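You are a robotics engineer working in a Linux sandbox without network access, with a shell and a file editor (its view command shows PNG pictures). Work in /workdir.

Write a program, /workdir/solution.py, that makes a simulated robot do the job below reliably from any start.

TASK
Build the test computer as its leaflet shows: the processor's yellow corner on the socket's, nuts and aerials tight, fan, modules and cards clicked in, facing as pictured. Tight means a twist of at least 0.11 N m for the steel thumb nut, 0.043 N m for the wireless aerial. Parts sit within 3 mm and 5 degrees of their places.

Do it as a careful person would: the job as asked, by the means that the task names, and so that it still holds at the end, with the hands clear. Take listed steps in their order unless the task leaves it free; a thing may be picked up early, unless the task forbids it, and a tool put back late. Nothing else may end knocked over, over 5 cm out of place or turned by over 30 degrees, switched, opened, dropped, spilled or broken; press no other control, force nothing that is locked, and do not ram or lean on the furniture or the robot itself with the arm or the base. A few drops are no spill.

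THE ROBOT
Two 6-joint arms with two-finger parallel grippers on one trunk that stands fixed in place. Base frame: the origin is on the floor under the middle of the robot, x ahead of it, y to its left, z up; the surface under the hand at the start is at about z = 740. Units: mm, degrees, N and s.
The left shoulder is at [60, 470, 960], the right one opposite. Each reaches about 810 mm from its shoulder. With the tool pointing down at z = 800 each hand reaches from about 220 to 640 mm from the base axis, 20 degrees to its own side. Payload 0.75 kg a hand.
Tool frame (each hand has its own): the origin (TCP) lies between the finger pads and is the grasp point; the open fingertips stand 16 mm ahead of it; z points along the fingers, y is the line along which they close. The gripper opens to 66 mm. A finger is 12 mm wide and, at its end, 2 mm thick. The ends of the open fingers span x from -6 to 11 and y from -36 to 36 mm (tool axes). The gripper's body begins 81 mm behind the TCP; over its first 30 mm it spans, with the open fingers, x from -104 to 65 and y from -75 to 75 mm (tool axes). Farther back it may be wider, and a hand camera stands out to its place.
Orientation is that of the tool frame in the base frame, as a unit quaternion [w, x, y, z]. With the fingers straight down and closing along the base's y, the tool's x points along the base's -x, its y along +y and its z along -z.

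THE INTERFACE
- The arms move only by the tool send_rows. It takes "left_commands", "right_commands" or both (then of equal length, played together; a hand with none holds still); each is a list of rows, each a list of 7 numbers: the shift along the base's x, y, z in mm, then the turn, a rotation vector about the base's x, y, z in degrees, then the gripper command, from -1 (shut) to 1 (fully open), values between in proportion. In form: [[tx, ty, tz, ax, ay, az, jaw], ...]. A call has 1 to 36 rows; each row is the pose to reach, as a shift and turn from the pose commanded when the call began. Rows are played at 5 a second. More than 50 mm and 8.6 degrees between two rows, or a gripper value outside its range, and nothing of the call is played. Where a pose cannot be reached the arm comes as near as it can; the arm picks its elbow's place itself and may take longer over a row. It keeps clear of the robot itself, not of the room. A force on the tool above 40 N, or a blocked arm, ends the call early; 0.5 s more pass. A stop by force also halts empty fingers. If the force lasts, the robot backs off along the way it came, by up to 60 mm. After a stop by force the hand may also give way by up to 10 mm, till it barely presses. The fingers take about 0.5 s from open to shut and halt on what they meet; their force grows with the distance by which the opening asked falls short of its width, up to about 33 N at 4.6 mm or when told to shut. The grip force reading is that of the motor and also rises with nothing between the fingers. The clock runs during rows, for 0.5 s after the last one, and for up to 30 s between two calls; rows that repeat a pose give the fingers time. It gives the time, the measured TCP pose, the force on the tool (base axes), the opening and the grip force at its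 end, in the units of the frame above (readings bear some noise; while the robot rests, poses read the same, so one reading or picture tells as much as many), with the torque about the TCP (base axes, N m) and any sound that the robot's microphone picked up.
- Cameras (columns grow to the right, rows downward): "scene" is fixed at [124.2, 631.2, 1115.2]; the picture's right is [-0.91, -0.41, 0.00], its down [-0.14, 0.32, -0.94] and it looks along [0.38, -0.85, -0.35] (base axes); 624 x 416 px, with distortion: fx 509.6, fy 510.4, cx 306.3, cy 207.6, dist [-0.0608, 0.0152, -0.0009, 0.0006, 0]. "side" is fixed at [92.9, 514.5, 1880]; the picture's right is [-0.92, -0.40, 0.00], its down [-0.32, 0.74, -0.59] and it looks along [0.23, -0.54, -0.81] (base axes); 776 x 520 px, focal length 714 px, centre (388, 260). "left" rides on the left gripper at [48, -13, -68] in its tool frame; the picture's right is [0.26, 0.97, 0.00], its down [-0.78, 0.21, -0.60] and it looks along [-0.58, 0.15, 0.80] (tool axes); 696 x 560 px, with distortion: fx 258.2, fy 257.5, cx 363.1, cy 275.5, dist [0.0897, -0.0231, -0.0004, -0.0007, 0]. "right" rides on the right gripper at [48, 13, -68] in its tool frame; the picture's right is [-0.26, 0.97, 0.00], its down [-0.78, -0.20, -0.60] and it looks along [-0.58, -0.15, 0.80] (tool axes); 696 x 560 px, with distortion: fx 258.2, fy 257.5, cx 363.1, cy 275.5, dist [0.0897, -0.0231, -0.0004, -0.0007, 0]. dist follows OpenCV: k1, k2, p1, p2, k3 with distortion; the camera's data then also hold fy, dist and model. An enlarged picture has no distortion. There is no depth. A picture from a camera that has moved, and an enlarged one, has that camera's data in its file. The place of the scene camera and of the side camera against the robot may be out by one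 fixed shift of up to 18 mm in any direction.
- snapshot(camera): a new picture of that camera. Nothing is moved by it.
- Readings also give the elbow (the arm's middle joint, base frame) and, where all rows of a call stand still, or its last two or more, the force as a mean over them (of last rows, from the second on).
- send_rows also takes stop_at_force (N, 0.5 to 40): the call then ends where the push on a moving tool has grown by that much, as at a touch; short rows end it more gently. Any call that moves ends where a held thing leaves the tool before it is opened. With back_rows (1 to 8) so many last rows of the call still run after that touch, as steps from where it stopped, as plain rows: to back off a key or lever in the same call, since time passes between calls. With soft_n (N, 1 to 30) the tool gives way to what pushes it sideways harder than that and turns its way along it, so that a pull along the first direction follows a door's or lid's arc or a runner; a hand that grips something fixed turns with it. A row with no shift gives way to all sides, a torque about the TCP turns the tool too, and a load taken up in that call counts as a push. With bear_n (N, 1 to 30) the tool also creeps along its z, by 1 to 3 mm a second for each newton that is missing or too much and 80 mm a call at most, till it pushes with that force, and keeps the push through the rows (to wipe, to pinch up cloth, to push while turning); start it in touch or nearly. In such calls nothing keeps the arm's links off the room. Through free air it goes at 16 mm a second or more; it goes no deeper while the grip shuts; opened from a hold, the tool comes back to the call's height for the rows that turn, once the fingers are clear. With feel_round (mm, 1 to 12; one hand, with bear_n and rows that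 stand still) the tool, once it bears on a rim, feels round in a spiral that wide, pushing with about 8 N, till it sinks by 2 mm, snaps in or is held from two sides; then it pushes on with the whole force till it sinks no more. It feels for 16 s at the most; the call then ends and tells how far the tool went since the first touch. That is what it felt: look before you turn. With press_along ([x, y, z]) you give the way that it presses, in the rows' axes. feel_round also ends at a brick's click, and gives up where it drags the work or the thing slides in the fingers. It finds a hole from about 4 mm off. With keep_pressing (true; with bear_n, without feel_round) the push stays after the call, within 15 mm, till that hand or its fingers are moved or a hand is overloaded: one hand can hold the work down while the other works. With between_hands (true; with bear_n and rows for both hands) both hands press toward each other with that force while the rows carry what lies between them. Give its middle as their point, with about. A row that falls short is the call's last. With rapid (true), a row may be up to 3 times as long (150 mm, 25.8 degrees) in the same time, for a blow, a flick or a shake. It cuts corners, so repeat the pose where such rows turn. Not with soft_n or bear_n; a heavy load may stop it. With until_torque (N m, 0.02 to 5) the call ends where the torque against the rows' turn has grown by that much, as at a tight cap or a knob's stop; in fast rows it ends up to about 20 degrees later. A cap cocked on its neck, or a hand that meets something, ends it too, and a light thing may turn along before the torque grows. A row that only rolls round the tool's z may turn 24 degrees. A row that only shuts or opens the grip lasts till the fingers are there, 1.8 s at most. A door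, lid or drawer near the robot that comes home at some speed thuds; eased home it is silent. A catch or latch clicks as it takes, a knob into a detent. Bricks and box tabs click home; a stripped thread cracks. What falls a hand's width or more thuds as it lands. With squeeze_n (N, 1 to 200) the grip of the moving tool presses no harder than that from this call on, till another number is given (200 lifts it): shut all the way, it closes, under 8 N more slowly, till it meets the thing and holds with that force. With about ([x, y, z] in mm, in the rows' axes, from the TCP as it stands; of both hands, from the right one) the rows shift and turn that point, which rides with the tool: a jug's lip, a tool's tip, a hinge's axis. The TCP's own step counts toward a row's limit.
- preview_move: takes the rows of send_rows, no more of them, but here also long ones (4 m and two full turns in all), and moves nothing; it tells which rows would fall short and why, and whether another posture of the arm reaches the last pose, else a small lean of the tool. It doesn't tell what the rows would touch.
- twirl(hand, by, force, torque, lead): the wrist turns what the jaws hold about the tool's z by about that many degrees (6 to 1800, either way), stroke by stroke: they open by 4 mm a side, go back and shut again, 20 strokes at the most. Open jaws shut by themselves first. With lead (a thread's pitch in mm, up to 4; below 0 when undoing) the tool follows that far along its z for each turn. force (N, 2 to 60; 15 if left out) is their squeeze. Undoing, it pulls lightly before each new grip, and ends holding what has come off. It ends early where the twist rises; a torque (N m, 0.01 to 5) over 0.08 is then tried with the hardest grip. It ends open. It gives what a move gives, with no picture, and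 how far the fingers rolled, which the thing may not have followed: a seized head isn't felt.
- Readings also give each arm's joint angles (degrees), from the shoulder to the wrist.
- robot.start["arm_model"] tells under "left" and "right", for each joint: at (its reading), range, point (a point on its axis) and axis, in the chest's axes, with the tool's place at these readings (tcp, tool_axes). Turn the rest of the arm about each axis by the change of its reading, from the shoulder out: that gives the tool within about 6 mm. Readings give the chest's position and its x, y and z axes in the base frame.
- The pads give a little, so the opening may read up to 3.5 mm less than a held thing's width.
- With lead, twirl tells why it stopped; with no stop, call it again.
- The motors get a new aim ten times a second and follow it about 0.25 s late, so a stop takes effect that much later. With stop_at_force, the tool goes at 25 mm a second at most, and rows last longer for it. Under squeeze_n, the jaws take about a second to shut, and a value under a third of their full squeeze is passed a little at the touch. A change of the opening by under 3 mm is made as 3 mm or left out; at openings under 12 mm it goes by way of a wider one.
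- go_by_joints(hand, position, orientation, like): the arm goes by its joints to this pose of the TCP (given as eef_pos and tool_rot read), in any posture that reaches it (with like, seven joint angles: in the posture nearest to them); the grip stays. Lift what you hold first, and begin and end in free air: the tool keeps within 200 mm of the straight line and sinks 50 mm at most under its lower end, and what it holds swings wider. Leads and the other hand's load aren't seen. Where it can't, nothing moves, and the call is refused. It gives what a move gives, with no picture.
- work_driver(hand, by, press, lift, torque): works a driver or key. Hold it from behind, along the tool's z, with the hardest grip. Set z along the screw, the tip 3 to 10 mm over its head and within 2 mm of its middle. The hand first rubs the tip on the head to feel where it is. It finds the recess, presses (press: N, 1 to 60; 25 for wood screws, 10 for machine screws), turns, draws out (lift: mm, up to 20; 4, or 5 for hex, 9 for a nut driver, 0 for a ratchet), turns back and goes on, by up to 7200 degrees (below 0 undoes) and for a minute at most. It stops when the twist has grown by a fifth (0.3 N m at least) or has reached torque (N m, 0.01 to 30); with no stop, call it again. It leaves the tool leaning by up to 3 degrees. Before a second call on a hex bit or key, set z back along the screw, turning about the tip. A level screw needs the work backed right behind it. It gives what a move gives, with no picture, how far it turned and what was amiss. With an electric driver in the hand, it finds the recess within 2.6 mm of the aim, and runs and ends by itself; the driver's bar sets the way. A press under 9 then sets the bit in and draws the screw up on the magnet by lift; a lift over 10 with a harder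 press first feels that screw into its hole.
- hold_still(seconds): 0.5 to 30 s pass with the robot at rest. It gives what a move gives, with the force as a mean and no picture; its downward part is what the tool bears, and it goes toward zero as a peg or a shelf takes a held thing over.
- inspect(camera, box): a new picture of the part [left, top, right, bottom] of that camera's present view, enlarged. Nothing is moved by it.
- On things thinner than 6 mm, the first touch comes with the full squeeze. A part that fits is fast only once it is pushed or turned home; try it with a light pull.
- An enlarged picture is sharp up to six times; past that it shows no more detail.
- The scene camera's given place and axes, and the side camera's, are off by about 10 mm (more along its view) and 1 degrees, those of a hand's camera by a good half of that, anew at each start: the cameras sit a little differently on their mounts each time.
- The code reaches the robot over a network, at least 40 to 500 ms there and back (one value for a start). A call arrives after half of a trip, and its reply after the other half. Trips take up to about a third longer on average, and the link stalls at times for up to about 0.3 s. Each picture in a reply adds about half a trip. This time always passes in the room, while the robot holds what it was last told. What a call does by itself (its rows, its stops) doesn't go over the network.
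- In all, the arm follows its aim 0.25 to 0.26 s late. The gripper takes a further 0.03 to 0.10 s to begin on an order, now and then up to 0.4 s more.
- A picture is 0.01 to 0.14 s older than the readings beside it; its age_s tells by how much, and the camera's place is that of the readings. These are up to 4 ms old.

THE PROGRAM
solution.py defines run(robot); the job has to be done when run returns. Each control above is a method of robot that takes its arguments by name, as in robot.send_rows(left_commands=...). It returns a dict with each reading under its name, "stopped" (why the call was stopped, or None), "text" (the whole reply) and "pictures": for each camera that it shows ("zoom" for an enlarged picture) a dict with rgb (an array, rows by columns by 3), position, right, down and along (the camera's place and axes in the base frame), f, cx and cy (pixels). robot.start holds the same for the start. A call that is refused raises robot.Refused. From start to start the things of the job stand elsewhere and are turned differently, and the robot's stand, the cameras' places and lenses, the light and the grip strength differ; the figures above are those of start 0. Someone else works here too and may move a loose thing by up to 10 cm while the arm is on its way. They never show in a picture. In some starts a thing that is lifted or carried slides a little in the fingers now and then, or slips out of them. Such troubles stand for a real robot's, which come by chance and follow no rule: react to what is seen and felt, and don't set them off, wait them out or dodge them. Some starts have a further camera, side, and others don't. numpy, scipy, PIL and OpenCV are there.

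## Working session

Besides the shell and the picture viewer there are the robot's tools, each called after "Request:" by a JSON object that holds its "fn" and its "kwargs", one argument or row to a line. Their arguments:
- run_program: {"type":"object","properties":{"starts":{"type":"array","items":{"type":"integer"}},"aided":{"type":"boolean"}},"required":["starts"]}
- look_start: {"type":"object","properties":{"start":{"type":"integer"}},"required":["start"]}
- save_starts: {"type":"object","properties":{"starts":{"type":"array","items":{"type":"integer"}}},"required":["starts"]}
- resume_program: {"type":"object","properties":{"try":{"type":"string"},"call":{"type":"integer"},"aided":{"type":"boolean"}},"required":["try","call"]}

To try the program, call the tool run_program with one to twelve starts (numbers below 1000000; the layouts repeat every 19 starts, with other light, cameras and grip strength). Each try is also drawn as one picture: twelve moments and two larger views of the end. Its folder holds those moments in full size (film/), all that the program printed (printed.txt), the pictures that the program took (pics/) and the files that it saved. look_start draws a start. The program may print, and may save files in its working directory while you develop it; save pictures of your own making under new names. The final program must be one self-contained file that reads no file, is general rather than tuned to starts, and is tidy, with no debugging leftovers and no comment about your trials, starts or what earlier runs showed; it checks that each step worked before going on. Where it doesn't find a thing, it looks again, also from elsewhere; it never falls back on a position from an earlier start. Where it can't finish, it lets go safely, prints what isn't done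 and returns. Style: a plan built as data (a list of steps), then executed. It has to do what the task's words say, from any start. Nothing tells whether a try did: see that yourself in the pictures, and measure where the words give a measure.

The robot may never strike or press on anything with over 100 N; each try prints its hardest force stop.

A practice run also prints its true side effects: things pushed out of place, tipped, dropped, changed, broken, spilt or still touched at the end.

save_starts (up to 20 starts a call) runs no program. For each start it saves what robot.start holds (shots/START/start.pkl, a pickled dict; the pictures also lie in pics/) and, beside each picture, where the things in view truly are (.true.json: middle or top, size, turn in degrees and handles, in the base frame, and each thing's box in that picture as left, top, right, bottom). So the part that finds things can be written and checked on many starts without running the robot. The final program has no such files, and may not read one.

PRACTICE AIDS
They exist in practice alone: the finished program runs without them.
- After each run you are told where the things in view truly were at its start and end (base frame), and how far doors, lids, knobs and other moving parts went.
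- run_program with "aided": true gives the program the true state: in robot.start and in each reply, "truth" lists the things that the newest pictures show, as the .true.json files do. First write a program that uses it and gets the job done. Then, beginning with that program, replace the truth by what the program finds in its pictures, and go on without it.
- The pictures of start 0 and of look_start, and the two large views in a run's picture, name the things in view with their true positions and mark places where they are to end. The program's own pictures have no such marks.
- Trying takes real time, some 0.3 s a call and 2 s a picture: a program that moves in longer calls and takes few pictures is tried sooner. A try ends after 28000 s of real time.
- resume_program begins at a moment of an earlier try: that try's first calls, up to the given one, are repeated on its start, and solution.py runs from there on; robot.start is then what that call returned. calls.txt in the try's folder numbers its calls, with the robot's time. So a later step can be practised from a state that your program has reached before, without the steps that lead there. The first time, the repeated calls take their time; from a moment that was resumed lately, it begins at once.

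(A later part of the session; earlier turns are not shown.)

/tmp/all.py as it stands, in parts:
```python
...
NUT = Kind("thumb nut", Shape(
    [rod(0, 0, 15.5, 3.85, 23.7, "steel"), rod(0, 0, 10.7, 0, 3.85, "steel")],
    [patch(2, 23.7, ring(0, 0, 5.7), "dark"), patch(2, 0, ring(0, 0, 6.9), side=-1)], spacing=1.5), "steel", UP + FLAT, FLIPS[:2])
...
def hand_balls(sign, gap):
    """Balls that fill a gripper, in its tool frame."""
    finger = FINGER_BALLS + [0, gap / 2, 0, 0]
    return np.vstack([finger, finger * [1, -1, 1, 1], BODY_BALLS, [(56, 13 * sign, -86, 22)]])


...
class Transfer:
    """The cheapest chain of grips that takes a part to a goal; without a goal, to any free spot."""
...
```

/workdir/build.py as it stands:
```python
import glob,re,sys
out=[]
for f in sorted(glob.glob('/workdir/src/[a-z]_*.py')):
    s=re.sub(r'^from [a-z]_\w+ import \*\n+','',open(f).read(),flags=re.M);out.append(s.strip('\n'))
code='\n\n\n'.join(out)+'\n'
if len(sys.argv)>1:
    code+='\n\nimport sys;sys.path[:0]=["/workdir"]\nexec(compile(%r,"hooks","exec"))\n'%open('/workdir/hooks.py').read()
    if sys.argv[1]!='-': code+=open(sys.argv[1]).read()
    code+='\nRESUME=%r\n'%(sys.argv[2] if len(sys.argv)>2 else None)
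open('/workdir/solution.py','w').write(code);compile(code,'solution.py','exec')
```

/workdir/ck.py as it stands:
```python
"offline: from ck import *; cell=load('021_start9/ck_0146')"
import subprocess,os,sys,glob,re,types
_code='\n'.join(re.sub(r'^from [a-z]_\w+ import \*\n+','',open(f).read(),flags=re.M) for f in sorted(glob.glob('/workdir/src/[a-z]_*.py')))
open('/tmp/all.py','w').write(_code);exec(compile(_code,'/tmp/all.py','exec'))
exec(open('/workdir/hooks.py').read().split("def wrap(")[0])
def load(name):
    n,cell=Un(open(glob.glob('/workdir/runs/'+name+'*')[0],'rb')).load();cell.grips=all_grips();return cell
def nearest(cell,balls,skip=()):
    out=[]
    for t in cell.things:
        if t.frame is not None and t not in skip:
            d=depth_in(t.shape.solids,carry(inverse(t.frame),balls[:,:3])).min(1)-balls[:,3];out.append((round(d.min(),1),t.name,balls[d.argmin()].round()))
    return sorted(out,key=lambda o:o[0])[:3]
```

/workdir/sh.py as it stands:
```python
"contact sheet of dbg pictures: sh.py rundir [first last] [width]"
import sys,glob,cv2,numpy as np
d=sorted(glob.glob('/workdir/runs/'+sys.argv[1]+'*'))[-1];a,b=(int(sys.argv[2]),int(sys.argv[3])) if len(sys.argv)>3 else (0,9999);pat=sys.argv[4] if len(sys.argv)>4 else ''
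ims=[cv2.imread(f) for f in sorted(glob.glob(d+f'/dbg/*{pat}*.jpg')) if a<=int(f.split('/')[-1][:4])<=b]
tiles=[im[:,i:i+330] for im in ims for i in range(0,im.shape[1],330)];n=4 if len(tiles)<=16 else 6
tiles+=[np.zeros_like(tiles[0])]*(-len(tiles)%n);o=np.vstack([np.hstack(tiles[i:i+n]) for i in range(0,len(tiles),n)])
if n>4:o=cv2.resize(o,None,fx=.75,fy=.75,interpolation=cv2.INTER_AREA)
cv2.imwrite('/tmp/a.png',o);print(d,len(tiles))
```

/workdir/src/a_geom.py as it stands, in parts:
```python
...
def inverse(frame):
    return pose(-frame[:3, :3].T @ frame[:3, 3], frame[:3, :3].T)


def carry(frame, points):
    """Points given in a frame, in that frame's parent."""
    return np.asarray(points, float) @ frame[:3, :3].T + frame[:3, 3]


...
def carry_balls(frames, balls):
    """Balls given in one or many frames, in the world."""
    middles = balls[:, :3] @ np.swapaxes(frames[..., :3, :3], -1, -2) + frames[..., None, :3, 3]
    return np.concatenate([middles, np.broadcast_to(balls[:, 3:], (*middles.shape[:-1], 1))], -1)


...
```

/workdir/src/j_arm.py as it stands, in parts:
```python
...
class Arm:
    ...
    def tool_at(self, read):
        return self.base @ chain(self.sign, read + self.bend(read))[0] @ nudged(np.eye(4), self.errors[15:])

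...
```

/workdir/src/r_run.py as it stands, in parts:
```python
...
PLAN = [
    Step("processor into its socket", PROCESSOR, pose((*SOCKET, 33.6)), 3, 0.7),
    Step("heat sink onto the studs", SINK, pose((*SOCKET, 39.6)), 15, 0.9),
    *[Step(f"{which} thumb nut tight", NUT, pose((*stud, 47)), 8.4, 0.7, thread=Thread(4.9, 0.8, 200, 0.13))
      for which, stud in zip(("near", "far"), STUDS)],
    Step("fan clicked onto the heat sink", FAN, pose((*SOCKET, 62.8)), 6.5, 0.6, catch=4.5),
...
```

```bash
cd /workdir && ls runs/033_start0 | head -50; awk -F'[][]' '$2>=180 && $2<=330' runs/033_start0/log.txt | cut -c1-220; grep '!!' runs/033_start0/log.txt | head
```

```text
calls.txt
ck_0078_stock.pkl
ck_0101_held_processor.pkl
ck_0126_done0.pkl
ck_0144_held_heat_sink.pkl
ck_0171_done1.pkl
ck_0318_held_thumb_nut.pkl
ck_0341_loose_thumb_nut.pkl
ck_0450_done2.pkl
ck_0498_held_thumb_nut.pkl
ck_0525_loose_thumb_nut.pkl
ck_0749_done3.pkl
ck_0769_held_fan.pkl
ck_0796_done4.pkl
ck_0813_held_memory_stick.pkl
ck_0836_done5.pkl
ck_0854_held_memory_stick.pkl
ck_0880_done6.pkl
ck_0899_held_orange_module.pkl
dbg
film
film.png
log.txt
moves.txt
pics
printed.txt
solution.py
[180]   find thumb nut 0.50 [149.73   3.95   8.2 ] tilt 91.6 moved 0.4 42
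[180]   plan thumb nut right hand over 0.9s 15.6 R:hand over L:set in
[188]   land 4 calls [ 0.55  0.58  0.38  0.35 -0.02 -0.07]
[189]   shut right gap 14.5 force 33.2
[189]   take thumb nut right tilt 31 open 22 sup 0.63 refit [-0.64 -0.42  0.3   0.06 -0.06 -0.22] gap 14.5/15.5 miss [ 0.77  0.49  0.38  0.21 -0.    0.08]
[192]   measure thumb nut sup 0.59 gap 14.5 change [ 0.37  0.1  -0.71  0.37  0.01  0.73] doubt [0.7]
[192]   plan thumb nut right hand over 0.8s 10.4 R:hand over L:set in
[196]   measure thumb nut sup 0.64 gap 13.9 change [-0.18  0.07  0.71 -0.05  1.74 -0.02] doubt [0.15]
[220]   land 20 calls [ 4.29  2.01  2.51 -0.28  0.18  0.66]
[222]   shut left gap 1.9 force 33.4
[224]   take thumb nut left tilt 59 open 26 sup 0.63 refit [-0.01  2.06 -0.38  0.32 -0.06  0.31] gap 25.9/15.5 miss [-2.96 31.16 18.04  0.13 -0.26 -0.48]
[224]   plan thumb nut right hand over 0.8s 10.2 R:hand over L:set in
[228]   measure thumb nut sup 0.65 gap 13.9 change [ 0.65 -0.05 -0.6  -0.04  0.05 -0.1 ] doubt [0.7]
[252]   land 20 calls [ 7.95  5.41  1.37 -0.38 -0.06  0.83]
[254]   shut left gap 2.5 force 32.5
[256]   take thumb nut left tilt 64 open 26 sup 0.53 refit [-0.12  0.96 -0.51 -0.53  0.47  0.62] gap 25.5/15.5 miss [ 2.11 26.96 17.02 -0.44  0.28 -1.42]
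[256]   plan thumb nut right hand over 0.9s 10.5 R:hand over L:set in
[259]   measure thumb nut sup 0.65 gap 13.9 change [-0.57  0.07 -0.2  -0.09 -2.69 -0.22] doubt [0.7]
[283]   land 20 calls [ 6.16  3.07  1.48 -0.32 -0.08  0.93]
[285]   shut left gap 1.5 force 32.5
[287]   take thumb nut left tilt 62 open 26 sup 0.51 refit [ 0.26  1.37 -0.36 -0.25  0.14  0.49] gap 25.5/15.5 miss [ 4.67 27.   17.06  0.04  0.13 -1.08]
[287]   plan thumb nut right hand over 0.8s 10.4 R:hand over L:set in
[292]   measure thumb nut sup 0.63 gap 13.8 change [ 0.56 -0.17  2.05 -0.1  -3.38 -0.26] doubt [0.15]
[312]   land 16 calls [-1.22 -0.05 -0.84  0.24  0.18  0.07]
[314]   shut left gap 14.1 force 33.5
[314]   take thumb nut left tilt 60 open 26 sup 0.65 refit [ 0.21  1.13 -0.27  0.16 -0.21  0.6 ] gap 14.1/15.5 miss [-0.06 -0.22  0.11 -0.21  0.27  0.28]
[318]   measure thumb nut sup 0.69 gap 13.9 change [ 1.35 -0.21  3.21  0.94  1.12 -0.57] doubt [0.15]
[318]   plan thumb nut left set in 0.0s 0.5
[318]   set_in left tilt 31.19999999999999
[327]   measure thumb nut sup 0.55 gap 13.9 change [ 0.53  0.76 -0.16  0.43  0.1  -0.3 ] doubt [0.15, 0.15]
[330]   land 3 calls [ 0.06 -0.37 -0.51  0.04 -0.21 -0.2 ]
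!! near thumb nut tight: the left hand did not get hold of the thumb nut
!! near thumb nut tight: the left hand did not get hold of the thumb nut
!! near thumb nut tight: the left hand did not get hold of the thumb nut
!! orange module clicked in: the orange module has not clicked in
!! orange module clicked in: there is no room to hold the orange module
!! orange module clicked in: there is no room to hold the orange module
!! orange module clicked in: there is no room to hold the orange module
!! orange module clicked in: there is no room to hold the orange module
!! orange module clicked in: there is no room to hold the orange module
!! orange module clicked in: there is no room to hold the orange module
```

```bash
cd /workdir && cat mv.py; ./py mv.py 033_start0 196 228
```

```text
import sys,glob,numpy as np
from j_arm import *
np.set_printoptions(precision=2,suppress=True,linewidth=220,floatmode='fixed',sign=' ')
for f in glob.glob('runs/'+sys.argv[1]+'*/moves.txt'):
    for r in np.loadtxt(f,ndmin=2):
        n,s,relax,loaded,w=r[:5];before,aim,cmd,read,lean,trim,last=r[5:].reshape(7,6)
        if len(sys.argv)>2 and not int(sys.argv[2])<=n<=int(sys.argv[3]): continue
        L=weight_torques(s,read);print(int(n),'LR'[int(s>0)],int(relax),'mv',(read-before)[:3].clip(-9,9),'lean',lean[:3],'err',(read-aim),'trim',trim[:3],'cmd-read',(cmd-read),'L',L[1:3])
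198 L 1 mv [ 6.89 -9.00  9.00] lean [ 0.00 -0.00  0.00] err [-0.08  0.14 -0.34 -0.13  0.12  0.35] trim [ 0.00  0.00  0.00] cmd-read [ 0.08 -1.18  0.10  0.29  0.11 -0.35] L [ 6.94  2.82]
201 L 0 mv [ 2.91  4.26 -3.80] lean [ 1.00  1.00 -1.00] err [ 0.00 -0.12  0.26  0.30  0.24 -0.20] trim [ 0.00  0.00  0.00] cmd-read [ 0.08 -0.36 -0.75 -0.10 -0.09  0.16] L [ 7.32  2.83]
202 L 0 mv [ 0.11  0.85 -1.19] lean [ 1.00  1.00 -1.00] err [-0.41 -0.16  0.04 -0.27  0.24  0.22] trim [ 0.02  0.06 -0.08] cmd-read [ 0.51 -0.26 -0.61  0.55 -0.22 -0.35] L [ 7.41  2.85]
203 L 0 mv [ 0.02  0.58 -0.63] lean [ 1.00  1.00 -1.00] err [-0.73 -0.18  0.07  0.31  0.38 -0.10] trim [ 0.20  0.21 -0.14] cmd-read [ 1.01 -0.10 -0.70  0.01 -0.32 -0.11] L [ 7.47  2.86]
204 L 1 mv [ 0.26  0.60 -0.75] lean [ 0.00  0.00 -0.00] err [-0.81 -0.18 -0.01 -0.14  0.21  0.25] trim [ 0.50  0.42 -0.21] cmd-read [ 1.31 -0.53 -0.44  0.21  0.07 -0.43] L [ 7.53  2.87]
205 L 0 mv [ 0.08 -1.48  2.09] lean [-1.00 -1.00  1.00] err [ 0.47  0.45 -0.22 -0.01  0.19 -0.03] trim [ 0.46  0.38 -0.19] cmd-read [-0.09 -1.79  0.04  0.05  0.17 -0.10] L [ 7.36  2.82]
206 L 0 mv [ 0.26  0.44 -0.75] lean [ 1.00  1.00 -1.00] err [ 0.21 -0.02 -0.00  0.16  0.11 -0.12] trim [ 0.44  0.37 -0.18] cmd-read [ 0.32 -0.10 -0.68 -0.04  0.09 -0.04] L [ 7.42  2.85]
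207 L 0 mv [-0.14  0.51 -0.58] lean [ 1.00  1.00 -1.00] err [-0.27 -0.11  0.08  0.10  0.49 -0.09] trim [ 0.34  0.34 -0.15] cmd-read [ 0.70 -0.04 -0.72  0.00 -0.44 -0.05] L [ 7.47  2.85]
208 L 1 mv [ 0.05  0.52 -0.82] lean [ 0.00  0.00 -0.00] err [-0.56 -0.19 -0.07 -0.03  0.19  0.56] trim [ 0.45  0.43 -0.19] cmd-read [ 1.01 -0.51 -0.36  0.07 -0.19 -0.70] L [ 7.53  2.87]
209 L 0 mv [-0.00 -1.48  2.28] lean [-1.00 -1.00  1.00] err [ 0.63  0.44 -0.09  0.50 -0.37 -0.28] trim [ 0.41  0.39 -0.17] cmd-read [-0.31 -1.77 -0.07 -0.49  0.47  0.19] L [ 7.35  2.82]
210 L 0 mv [-0.01  0.52 -0.80] lean [ 1.00  1.00 -1.00] err [ 0.11  0.06  0.08  0.12  0.01 -0.02] trim [ 0.39  0.38 -0.17] cmd-read [ 0.37 -0.16 -0.74 -0.03 -0.06 -0.10] L [ 7.41  2.84]
211 L 0 mv [-0.06  0.38 -0.74] lean [ 1.00  1.00 -1.00] err [-0.30 -0.17  0.00 -0.33  0.02  0.18] trim [ 0.34  0.32 -0.18] cmd-read [ 0.72  0.00 -0.68  0.46 -0.12 -0.38] L [ 7.47  2.86]
212 L 1 mv [ 0.06  0.60 -0.79] lean [ 0.00  0.00 -0.00] err [-0.57 -0.17 -0.11  0.10 -0.01 -0.08] trim [ 0.47  0.45 -0.22] cmd-read [ 1.04 -0.52 -0.34  0.06  0.10 -0.12] L [ 7.54  2.88]
213 L 0 mv [-0.07 -1.40  2.13] lean [-1.00 -1.00  1.00] err [ 0.56  0.54 -0.28  0.04 -0.32  0.05] trim [ 0.42  0.41 -0.20] cmd-read [-0.21 -1.85  0.09  0.08  0.50 -0.20] L [ 7.36  2.82]
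214 L 0 mv [-0.01  0.55 -0.66] lean [ 1.00  1.00 -1.00] err [ 0.02  0.18  0.03  0.28  0.10 -0.13] trim [ 0.41  0.39 -0.19] cmd-read [ 0.47 -0.27 -0.71 -0.08 -0.07 -0.04] L [ 7.42  2.83]
215 L 0 mv [-0.01  0.33 -0.57] lean [ 1.00  1.00 -1.00] err [-0.32 -0.09  0.12  0.26  0.06 -0.24] trim [ 0.38  0.28 -0.18] cmd-read [ 0.79 -0.11 -0.79 -0.13 -0.06  0.05] L [ 7.47  2.85]
216 L 1 mv [ 0.03  0.40 -0.50] lean [ 0.00  0.00 -0.00] err [-0.63 -0.30  0.29  0.42  0.08 -0.16] trim [ 0.52  0.38 -0.24] cmd-read [ 1.15 -0.45 -0.77 -0.39  0.13  0.00] L [ 7.51  2.86]
217 L 0 mv [-0.02 -1.28  1.71] lean [-1.00 -1.00  1.00] err [ 0.55  0.53 -0.30  0.00  0.05 -0.15] trim [ 0.48  0.35 -0.22] cmd-read [-0.15 -1.90  0.09 -0.00  0.24  0.05] L [ 7.36  2.82]
218 L 0 mv [ 0.11  0.40 -0.65] lean [ 1.00  1.00 -1.00] err [ 0.14  0.02  0.03 -0.22  0.29  0.12] trim [ 0.46  0.33 -0.21] cmd-read [ 0.40 -0.17 -0.73  0.31 -0.16 -0.26] L [ 7.41  2.84]
219 L 0 mv [ 0.04  0.46 -0.56] lean [ 1.00  1.00 -1.00] err [-0.16 -0.12  0.12  0.53  0.26 -0.41] trim [ 0.38  0.29 -0.21] cmd-read [ 0.62 -0.08 -0.82 -0.31 -0.35  0.20] L [ 7.47  2.85]
220 L 1 mv [-0.04  0.45 -0.76] lean [ 0.00  0.00 -0.00] err [-0.53 -0.27  0.04  0.01  0.12  0.35] trim [ 0.45  0.38 -0.23] cmd-read [ 0.99 -0.49 -0.51  0.05 -0.18 -0.50] L [ 7.52  2.87]
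224 L 1 mv [-2.58 -5.26  5.87] lean [-0.00 -0.00  0.00] err [ 0.53  0.50 -0.34  0.27 -0.16 -0.50] trim [ 0.35  0.29 -0.18] cmd-read [-0.18 -1.25 -0.08 -0.19  0.17  0.39] L [ 7.00  2.80]
225 L 1 mv [-9.00 -9.00  1.18] lean [-0.00 -0.00  0.00] err [ 0.13  0.11  0.23  0.02 -0.10  0.13] trim [ 0.00  0.00 -0.00] cmd-read [-0.12 -0.38 -0.58 -0.02  0.05 -0.13] L [ 1.77  4.10]
226 R 1 mv [ 0.01  9.00 -9.00] lean [-0.00  0.00 -0.00] err [ 0.09 -0.30  0.34  0.07 -0.24 -0.02] trim [ 0.00  0.00 -0.00] cmd-read [-0.09 -1.01 -0.62  0.18  0.43  0.02] L [ 8.70  3.25]
```

```bash
cd /workdir && cat > exp.py <<'E'
def run(robot):
    from PIL import Image
    for c in ('scene','side','left','right'):
        try: Image.fromarray(robot.snapshot(camera=c)['pictures'][c]['rgb']).save(f'v_{c}.png')
        except Exception as e: print(c,e)
    for c,b in (('scene',[100,60,500,330]),):
        Image.fromarray(robot.inspect(camera=c,box=b)['pictures']['zoom']['rgb']).save(f'z_{c}.png')
    print({k:v for k,v in robot.start.items() if 'pos' in k or 'rot' in k or 'force' in k})
E
./py build.py exp.py; sed -n 218,223p runs/033_start0/calls.txt | cut -c1-200
```

```text
218 410.9 s send_rows
219 412.2 s send_rows
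220 413.6 s send_rows
221 414.6 s send_rows
222 415.8 s send_rows
223 417.0 s send_rows
```

Request:
{"fn": "resume_program", "kwargs": {
  "try": "033_start0",
  "call": 220
}}

```text
start 0: the program ran to its end; ended at 415 s after 5 calls; force stops 0; side effects: pc nut1 is still touched; picture: runs/034_start0/film.png
truly, at the start (base frame, mm): processor middle [320.0, 80.0, 765.0], turned -90.0 degrees; copper heat sink middle [299.0, 169.0, 767.0], turned -71.0 degrees; steel thumb nut middle [542.0, 106.0, 759.0], turned -170.0 degrees; steel thumb nut middle [590.0, -116.0, 748.0], turned -131.0 degrees; cooler fan middle [400.0, 80.0, 759.0], turned -90.0 degrees; red memory stick middle [495.0, -305.0, 773.0], turned -90.0 degrees; red memory stick middle [495.0, -350.0, 773.0], turned -90.0 degrees; yellow power module middle [528.0, -475.0, 756.0], turned -90.0 degrees; orange drive module middle [450.0, -415.0, 778.0], turned -90.0 degrees; graphics card middle [334.0, -472.0, 760.0], turned 162.0 degrees; blue sound card middle [315.0, -372.0, 780.0], turned -90.0 degrees; wireless aerial middle [540.0, 200.0, 803.0], turned -90.0 degrees; wireless aerial middle [485.0, 145.0, 803.0], turned -90.0 degrees; test bench mainboard middle [440.0, -120.0, 774.0], turned -90.0 degrees; computer parts board middle [425.0, -120.0, 751.0], turned -90.0 degrees; test computer leaflet middle [751.0, -116.0, 873.0], turned -99.0 degrees
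truly, at the end (base frame, mm): processor middle [476.0, -83.0, 776.0], turned -90.0 degrees; copper heat sink middle [476.0, -83.0, 794.0], turned -90.0 degrees; steel thumb nut middle [542.0, 106.0, 759.0], turned -170.0 degrees; steel thumb nut middle [318.0, -13.0, 815.0], turned -105.0 degrees; cooler fan middle [400.0, 80.0, 759.0], turned -90.0 degrees; red memory stick middle [495.0, -305.0, 773.0], turned -90.0 degrees; red memory stick middle [495.0, -350.0, 773.0], turned -90.0 degrees; yellow power module middle [528.0, -475.0, 756.0], turned -90.0 degrees; orange drive module middle [450.0, -415.0, 778.0], turned -90.0 degrees; graphics card middle [334.0, -472.0, 760.0], turned 162.0 degrees; blue sound card middle [315.0, -372.0, 780.0], turned -90.0 degrees; wireless aerial middle [540.0, 200.0, 803.0], turned -90.0 degrees; wireless aerial middle [485.0, 145.0, 803.0], turned -90.0 degrees; test bench mainboard middle [440.0, -120.0, 774.0], turned -90.0 degrees; computer parts board middle [425.0, -120.0, 751.0], turned -90.0 degrees; test computer leaflet middle [751.0, -116.0, 873.0], turned -99.0 degrees
{'left_eef_pos': [327.4, 9.6, 837.5], 'left_tool_rot': [-0.084, -0.152, 0.845, -0.506], 'left_force': [-1.4, 7.2, 4.7], 'left_finger_force': 1.6, 'right_eef_pos': [328.1, -15.3, 833.8], 'right_tool_rot': [0.232, -0.394, 0.776, 0.435], 'right_force': [0.3, -5.7, -4.3], 'right_finger_force': 33.4, 'chest position': [-0.1, -0.0, 960.1]}
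```

```bash
cd /workdir/runs/034_start0 && ../../py -c "
import cv2,numpy as np
ims=[cv2.resize(cv2.imread(f),(640,460)) for f in ('z_scene.png','v_side.png','v_left.png','v_right.png')]
cv2.imwrite('/tmp/a.png',np.vstack([np.hstack(ims[:2]),np.hstack(ims[2:])]))"
```

```text
[ WARN:0@0.010] global loadsave.cpp:275 findDecoder imread_('z_scene.png'): can't open/read file: check file path/integrity
Traceback (most recent call last):
  File "<string>", line 3, in <module>
    ims=[cv2.resize(cv2.imread(f),(640,460)) for f in ('z_scene.png','v_side.png','v_left.png','v_right.png')]
         ~~~~~~~~~~^^^^^^^^^^^^^^^^^^^^^^^^^
cv2.error: OpenCV(4.12.0) /io/opencv/modules/imgproc/src/resize.cpp:4208: error: (-215:Assertion failed) !ssize.empty() in function 'resize'
```

View /tmp/a.png

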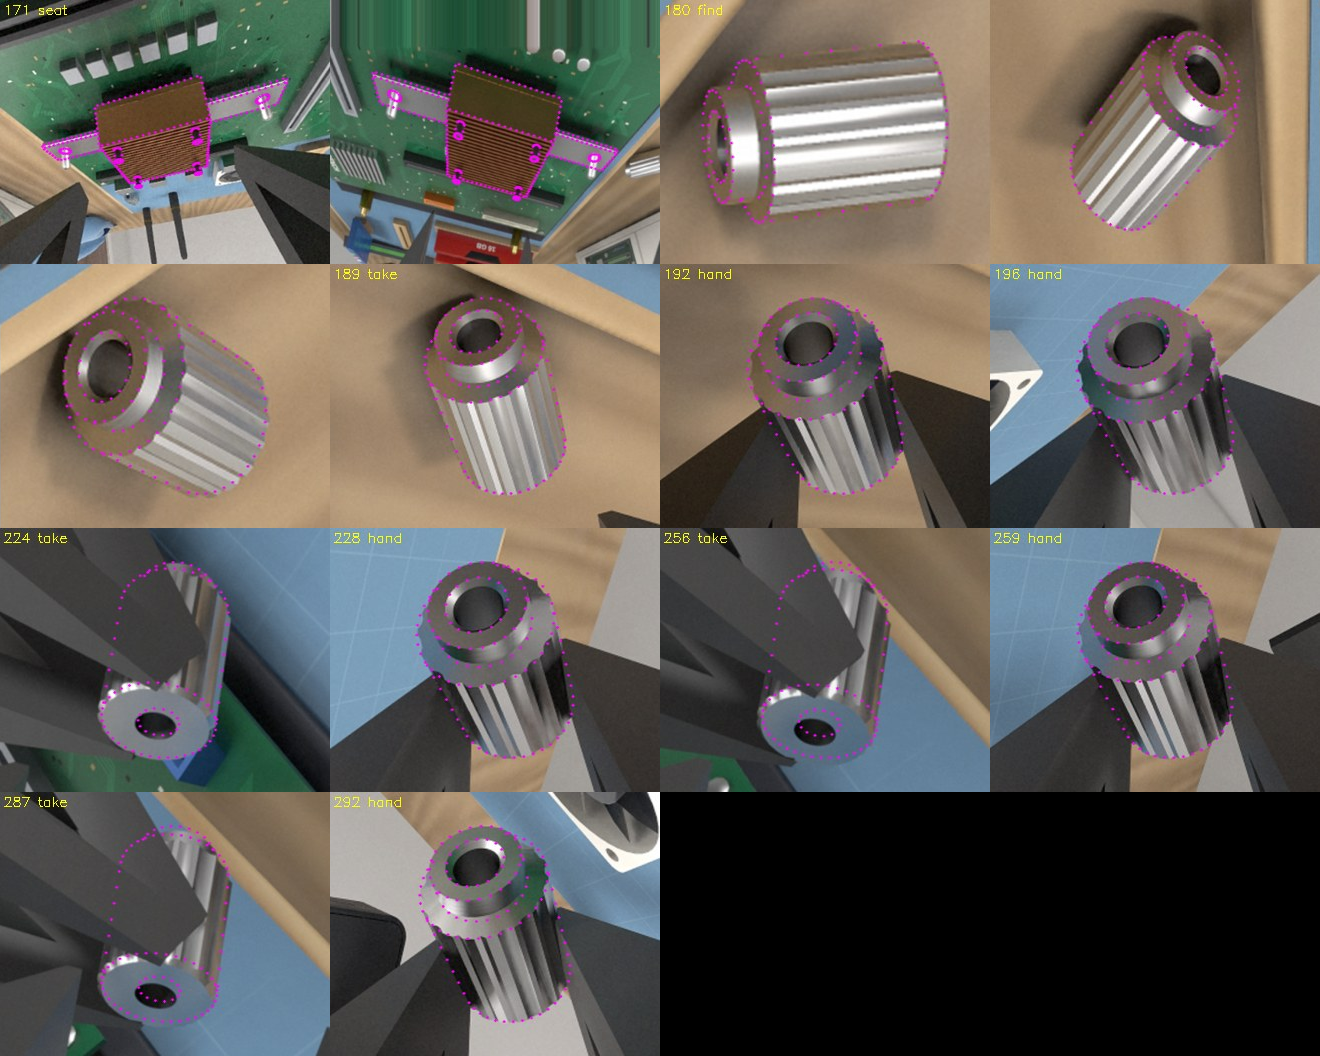

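```bash
cd /workdir/runs/034_start0 && ls -R . | head -40; cat printed.txt | head
```

```text
.:
calls.txt
film
film.png
pics
printed.txt
solution.py
v_left.png
v_right.png
v_scene.png
v_side.png
z_scene.png

./film:
00_0s.png
01_23s.png
02_42s.png
03_70s.png
04_94s.png
05_149s.png
06_185s.png
07_225s.png
08_269s.png
09_333s.png
10_393s.png
11_415s.png

./pics:
255_scene.json
255_scene.png
256_side.json
256_side.png
257_left.json
257_left.png
258_right.json
258_right.png
259_zoom.json
259_zoom.png
{'left_eef_pos': [327.4, 9.6, 837.5], 'left_tool_rot': [-0.084, -0.152, 0.845, -0.506], 'left_force': [-1.4, 7.2, 4.7], 'left_finger_force': 1.6, 'right_eef_pos': [328.1, -15.3, 833.8], 'right_tool_rot': [0.232, -0.394, 0.776, 0.435], 'right_force': [0.3, -5.7, -4.3], 'right_finger_force': 33.4, 'chest position': [-0.1, -0.0, 960.1]}
```

```bash
cd /workdir && cat > m4.py <<'E'
"m4.py file... : 2-wide sheet -> /tmp/a.png"
import sys,cv2,numpy as np
ims=[cv2.resize(cv2.imread(f),(640,480),interpolation=cv2.INTER_AREA) for f in sys.argv[1:]]
ims+=[np.zeros_like(ims[0])]*(len(ims)%2)
cv2.imwrite('/tmp/a.png',np.vstack([np.hstack(ims[i:i+2]) for i in range(0,len(ims),2)]))
E
./py m4.py runs/034_start0/{z_scene,v_side,v_left,v_right}.png
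```

```text
(no output)
```

View /tmp/a.png

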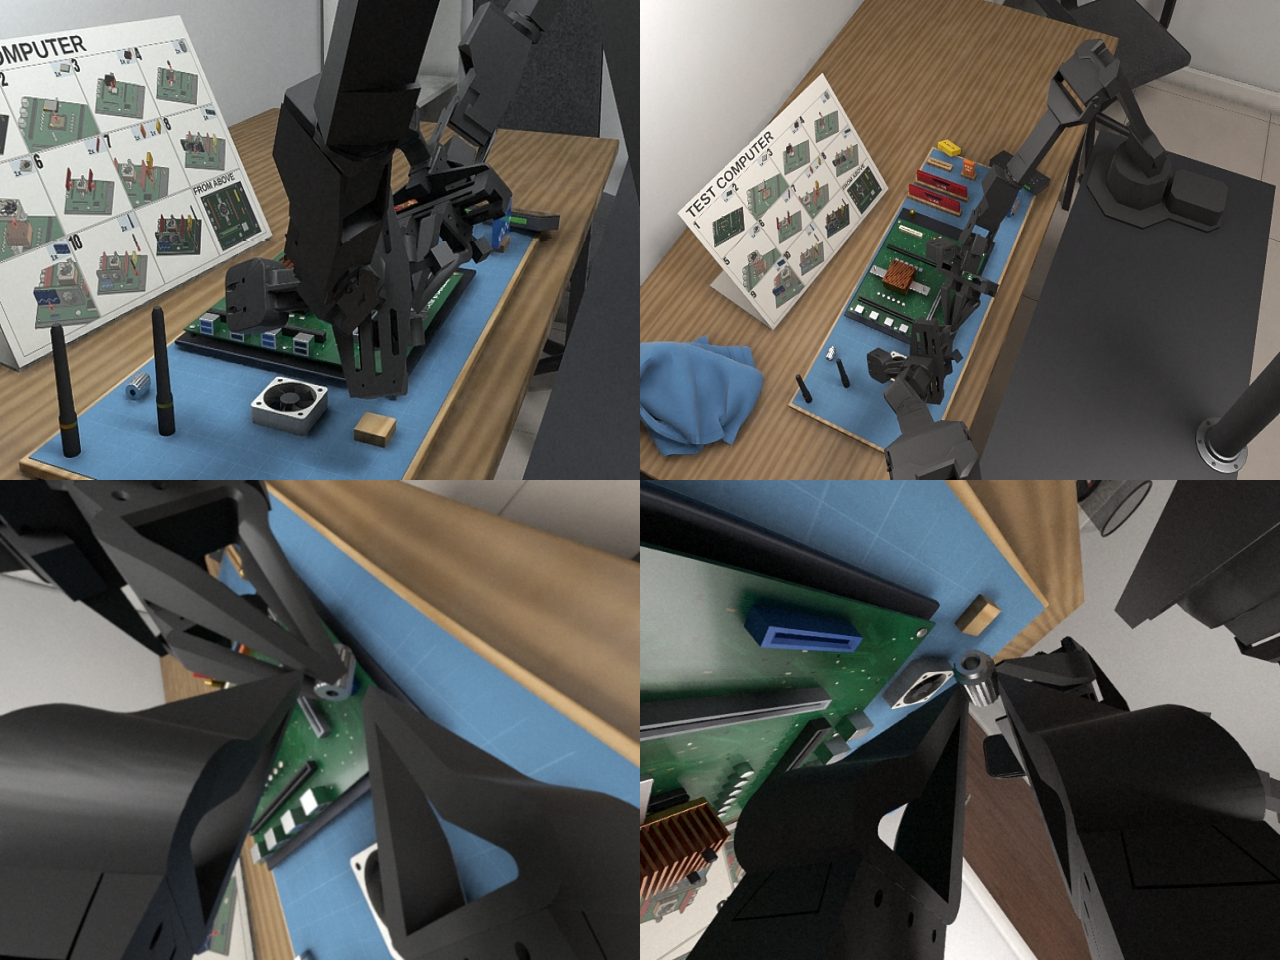

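```bash
cd /workdir && cat > t.py <<'E'
from ck import *
cell=load('033_start0/ck_0318')
L,R=cell.arms
M=np.loadtxt('runs/033_start0/moves.txt')
def rd(n,s):
    r=[m for m in M if m[0]<=n and m[1]==s][-1];return r[5:].reshape(7,6)
for n in (201,202,203,204,220,252,283,300,304,308,312):
    l=rd(n,-1);r=rd(n,1)
    for name,q in (('read',l[3]),('aim',l[1])):
        TL=L.tool_at(q);TR=R.tool_at(r[3])
        a=hand_balls(-1,25.5);b=hand_balls(1,13.9)
        A=carry_balls(TL,a);B=carry_balls(TR,b)
        d=cdist(A[:,:3],B[:,:3])-A[:,3:]-B[:,3]
        i,j=np.unravel_index(d.argmin(),d.shape)
        print(n,name,round(d.min(),1),a[i],b[j],'Ltip in R',carry(inverse(TR)@TL,[3.5,0,16]),(inverse(TR)@TL)[:3,2],(inverse(TR)@TL)[:3,1])
E
./py t.py
```

```text
201 read 4.5 [  7.4  -14.08  14.8    1.27] [-2.45 11.28  4.04  3.29] Ltip in R [-4.    7.63 20.03] [ 0.74 -0.49 -0.46] [0.53 0.01 0.85]
201 aim 4.3 [  7.4  -14.08  14.8    1.27] [-2.45 11.28  4.04  3.29] Ltip in R [-3.87  6.46 20.01] [ 0.74 -0.49 -0.46] [0.53 0.01 0.85]
202 read 3.8 [  7.4  -14.08  14.8    1.27] [-2.45 11.28  4.04  3.29] Ltip in R [-2.52  2.65 17.85] [ 0.74 -0.49 -0.46] [0.53 0.01 0.85]
202 aim 0.8 [  7.4  -14.08  14.8    1.27] [-2.45 11.28  4.04  3.29] Ltip in R [ 0.57  3.5  17.28] [ 0.74 -0.49 -0.46] [0.53 0.01 0.85]
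203 read 6.6 [  7.4  -14.08  14.8    1.27] [-2.45 11.28  4.04  3.29] Ltip in R [-2.51 -1.34 16.28] [ 0.73 -0.5  -0.46] [0.54 0.01 0.84]
203 aim 0.4 [  7.42 -15.23  10.67   2.05] [-2.45 11.28  4.04  3.29] Ltip in R [ 3.54  1.53 15.46] [ 0.74 -0.49 -0.46] [0.53 0.01 0.85]
204 read 4.1 [ -0.61 -14.08  14.8    1.27] [ -2.45 -11.28   4.04   3.29] Ltip in R [ 0.27 -3.88 15.23] [ 0.73 -0.5  -0.46] [0.54 0.01 0.84]
204 aim 0.1 [  7.43 -16.04   7.75   2.59] [-2.45 11.28  4.04  3.29] Ltip in R [ 6.49 -0.45 13.62] [ 0.74 -0.49 -0.46] [0.53 0.01 0.85]
220 read 3.9 [ -0.61 -14.08  14.8    1.27] [ -2.45 -11.28   4.04   3.29] Ltip in R [ 1.4  -2.47 13.93] [ 0.73 -0.5  -0.46] [0.54 0.01 0.84]
220 aim 0.1 [  7.43 -16.04   7.75   2.59] [-2.45 11.28  4.04  3.29] Ltip in R [ 6.49 -0.45 13.62] [ 0.74 -0.49 -0.46] [0.53 0.01 0.85]
252 read 6.6 [ -0.61 -14.08  14.8    1.27] [ -2.45 -11.28   4.04   3.29] Ltip in R [-1.77 -2.81 14.28] [ 0.72 -0.49 -0.48] [0.56 0.   0.83]
252 aim 0.5 [  7.44 -17.08   4.04   3.29] [-3.27 12.58 -0.65  4.16] Ltip in R [ 7.8  -1.47 12.51] [ 0.73 -0.49 -0.47] [0.54 0.   0.84]
283 read 5.1 [ -0.61 -14.08  14.8    1.27] [ -3.27 -12.58  -0.65   4.16] Ltip in R [-0.47 -2.37 12.77] [ 0.74 -0.5  -0.44] [ 0.51 -0.    0.86]
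283 aim 0.4 [  7.43 -16.04   7.75   2.59] [-3.27 12.58 -0.65  4.16] Ltip in R [ 6.65 -1.31 12.61] [ 0.75 -0.5  -0.43] [0.5  0.   0.87]
300 read 0.5 [-0.61 14.08 14.8   1.27] [-2.45 11.28  4.04  3.29] Ltip in R [ 6.63  3.69 13.79] [ 0.78  0.5  -0.38] [-0.44 -0.01 -0.9 ]
300 aim -0.4 [ 7.44 17.08  4.04  3.29] [ -3.27 -12.58  -0.65   4.16] Ltip in R [ 7.31  1.21 14.33] [ 0.78  0.5  -0.37] [-0.43  0.   -0.9 ]
304 read 0.9 [ 7.44 17.08  4.04  3.29] [ -2.45 -11.28   4.04   3.29] Ltip in R [ 6.63  2.77 15.31] [ 0.78  0.5  -0.37] [-0.43 -0.   -0.9 ]
304 aim -0.4 [ 7.44 17.08  4.04  3.29] [ -3.27 -12.58  -0.65   4.16] Ltip in R [ 7.31  1.21 14.33] [ 0.78  0.5  -0.37] [-0.43  0.   -0.9 ]
308 read -3.9 [ 7.43 16.04  7.75  2.59] [ -2.45 -11.28   4.04   3.29] Ltip in R [ 8.61 -4.79 14.69] [ 0.79  0.49 -0.38] [-0.43 -0.01 -0.9 ]
308 aim -0.4 [ 7.44 17.08  4.04  3.29] [ -3.27 -12.58  -0.65   4.16] Ltip in R [ 7.31  1.21 14.33] [ 0.78  0.5  -0.37] [-0.43  0.   -0.9 ]
312 read 0.9 [ 7.44 17.08  4.04  3.29] [ -3.27 -12.58  -0.65   4.16] Ltip in R [ 6.6   2.56 14.42] [ 0.78  0.5  -0.37] [-0.43  0.   -0.9 ]
312 aim -0.4 [ 7.44 17.08  4.04  3.29] [ -3.27 -12.58  -0.65   4.16] Ltip in R [ 7.31  1.21 14.33] [ 0.78  0.5  -0.37] [-0.43  0.   -0.9 ]
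```

```bash
cd /workdir && ls runs/033_start9 | grep ck_; tail -22 runs/033_start9/log.txt | cut -c1-200; ./py sh.py 033_start9 440 9999; cat > t.py <<'E'
from ck import *
cell=load('033_start9/'+sorted(f for f in os.listdir('runs/033_start9') if 'done2' in f)[0][:7])
part=[t for t in cell.things if t.kind is NUT and not t.fitted][0]
print(part.frame)
T=Transfer(cell,part,PLAN[3].place)
print(np.isfinite(T.start).sum(1),np.isfinite(T.end).sum(1),T.start.shape)
print(nearest(cell,carry_balls(part.frame,NUT.shape.balls),[part]))
for t in cell.things: print(t.name,t.middle)
E
./py t.py
```

```text
ck_0062_stock.pkl
ck_0082_held_processor.pkl
ck_0116_done0.pkl
ck_0133_held_heat_sink.pkl
ck_0162_done1.pkl
ck_0205_held_thumb_nut.pkl
ck_0229_loose_thumb_nut.pkl
ck_0334_done2.pkl
[322]   shut left gap 13.9 force 33.2
[323]    >> send_rows stopped in row 13 (left hand): the torque grew by the amount asked; the commanded pose is now the measured one
[328]   shut left gap 14.8 force 33.0
[329]    >> send_rows stopped in row 3 (left hand): the torque grew by the amount asked; the commanded pose is now the measured one
[334]   seat thumb nut 0.71 [ 0.09  0.03 -1.23 -0.01  1.45 -0.  ]
[334] STEP 3 far thumb nut tight sim 687s
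[344]   find thumb nut 0.50 [-180.88  260.08    7.09] tilt 91.2 moved 1.0 7
!! far thumb nut tight: there is no room to hold the thumb nut
[353]   find thumb nut 0.52 [-180.79  259.93    7.57] tilt 90.7 moved 0.5 3
!! far thumb nut tight: there is no room to hold the thumb nut
[363]   find thumb nut 0.44 [-181.41  258.96    7.04] tilt 91.1 moved 1.3 10
!! far thumb nut tight: there is no room to hold the thumb nut
[372]   find thumb nut 0.53 [-180.68  260.01    7.32] tilt 90.7 moved 1.3 13
!! far thumb nut tight: there is no room to hold the thumb nut
[382]   find thumb nut 0.49 [-181.33  258.83    7.06] tilt 91.3 moved 1.4 1
!! far thumb nut tight: there is no room to hold the thumb nut
[391]   find thumb nut 0.53 [-180.82  259.93    7.51] tilt 90.7 moved 1.3 1
!! far thumb nut tight: there is no room to hold the thumb nut
[401]   find thumb nut 0.45 [-181.24  258.99    6.99] tilt 91.3 moved 1.1 1
!! far thumb nut tight: there is no room to hold the thumb nut
[410]   find thumb nut 0.53 [-180.73  259.71    7.45] tilt 90.6 moved 1.0 1
!! far thumb nut tight: there is no room to hold the thumb nut
[[   0.88    0.12    0.47 -187.19]
 [   0.47    0.01   -0.88  270.93]
 [  -0.11    0.99   -0.05    8.18]
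 [   0.      0.      0.      1.  ]]
[0 0] [142   0] (2, 432)
[(np.float64(0.5), 'tray', array([-170.,  255.,    6.,    4.])), (np.float64(59.6), 'deck', array([-191.,  263.,   10.,    4.])), (np.float64(114.3), 'mainboard', array([-177.,  249.,   12.,    4.]))]
mainboard [ 0.   0.  33.7]
tray [-15.   0.   5.]
deck [-461.97  -80.09  144.81]
leaflet [320.54   3.34 106.4 ]
yellow module [ 160.81 -281.4     7.21]
memory stick [  54.8  -229.71   32.84]
memory stick [  54.91 -184.79   32.6 ]
sound card [-124.88 -251.6    40.24]
heat sink [36.  37.  54.4]
orange module [   9.79 -294.52   37.96]
graphics card [ 122.35 -376.91   14.42]
fan [118.01 408.5    7.22]
processor [36.  37.  36.6]
aerial [ 99.74 319.5   62.92]
aerial [ 44.96 264.65  63.1 ]
thumb nut [-24.    37.    53.95]
thumb nut [-181.67  260.45    7.64]Traceback (most recent call last):
  File "/workdir/sh.py", line 6, in <module>
    tiles+=[np.zeros_like(tiles[0])]*(-len(tiles)%n);o=np.vstack([np.hstack(tiles[i:i+n]) for i in range(0,len(tiles),n)])
                          ~~~~~^^^
IndexError: list index out of range
```

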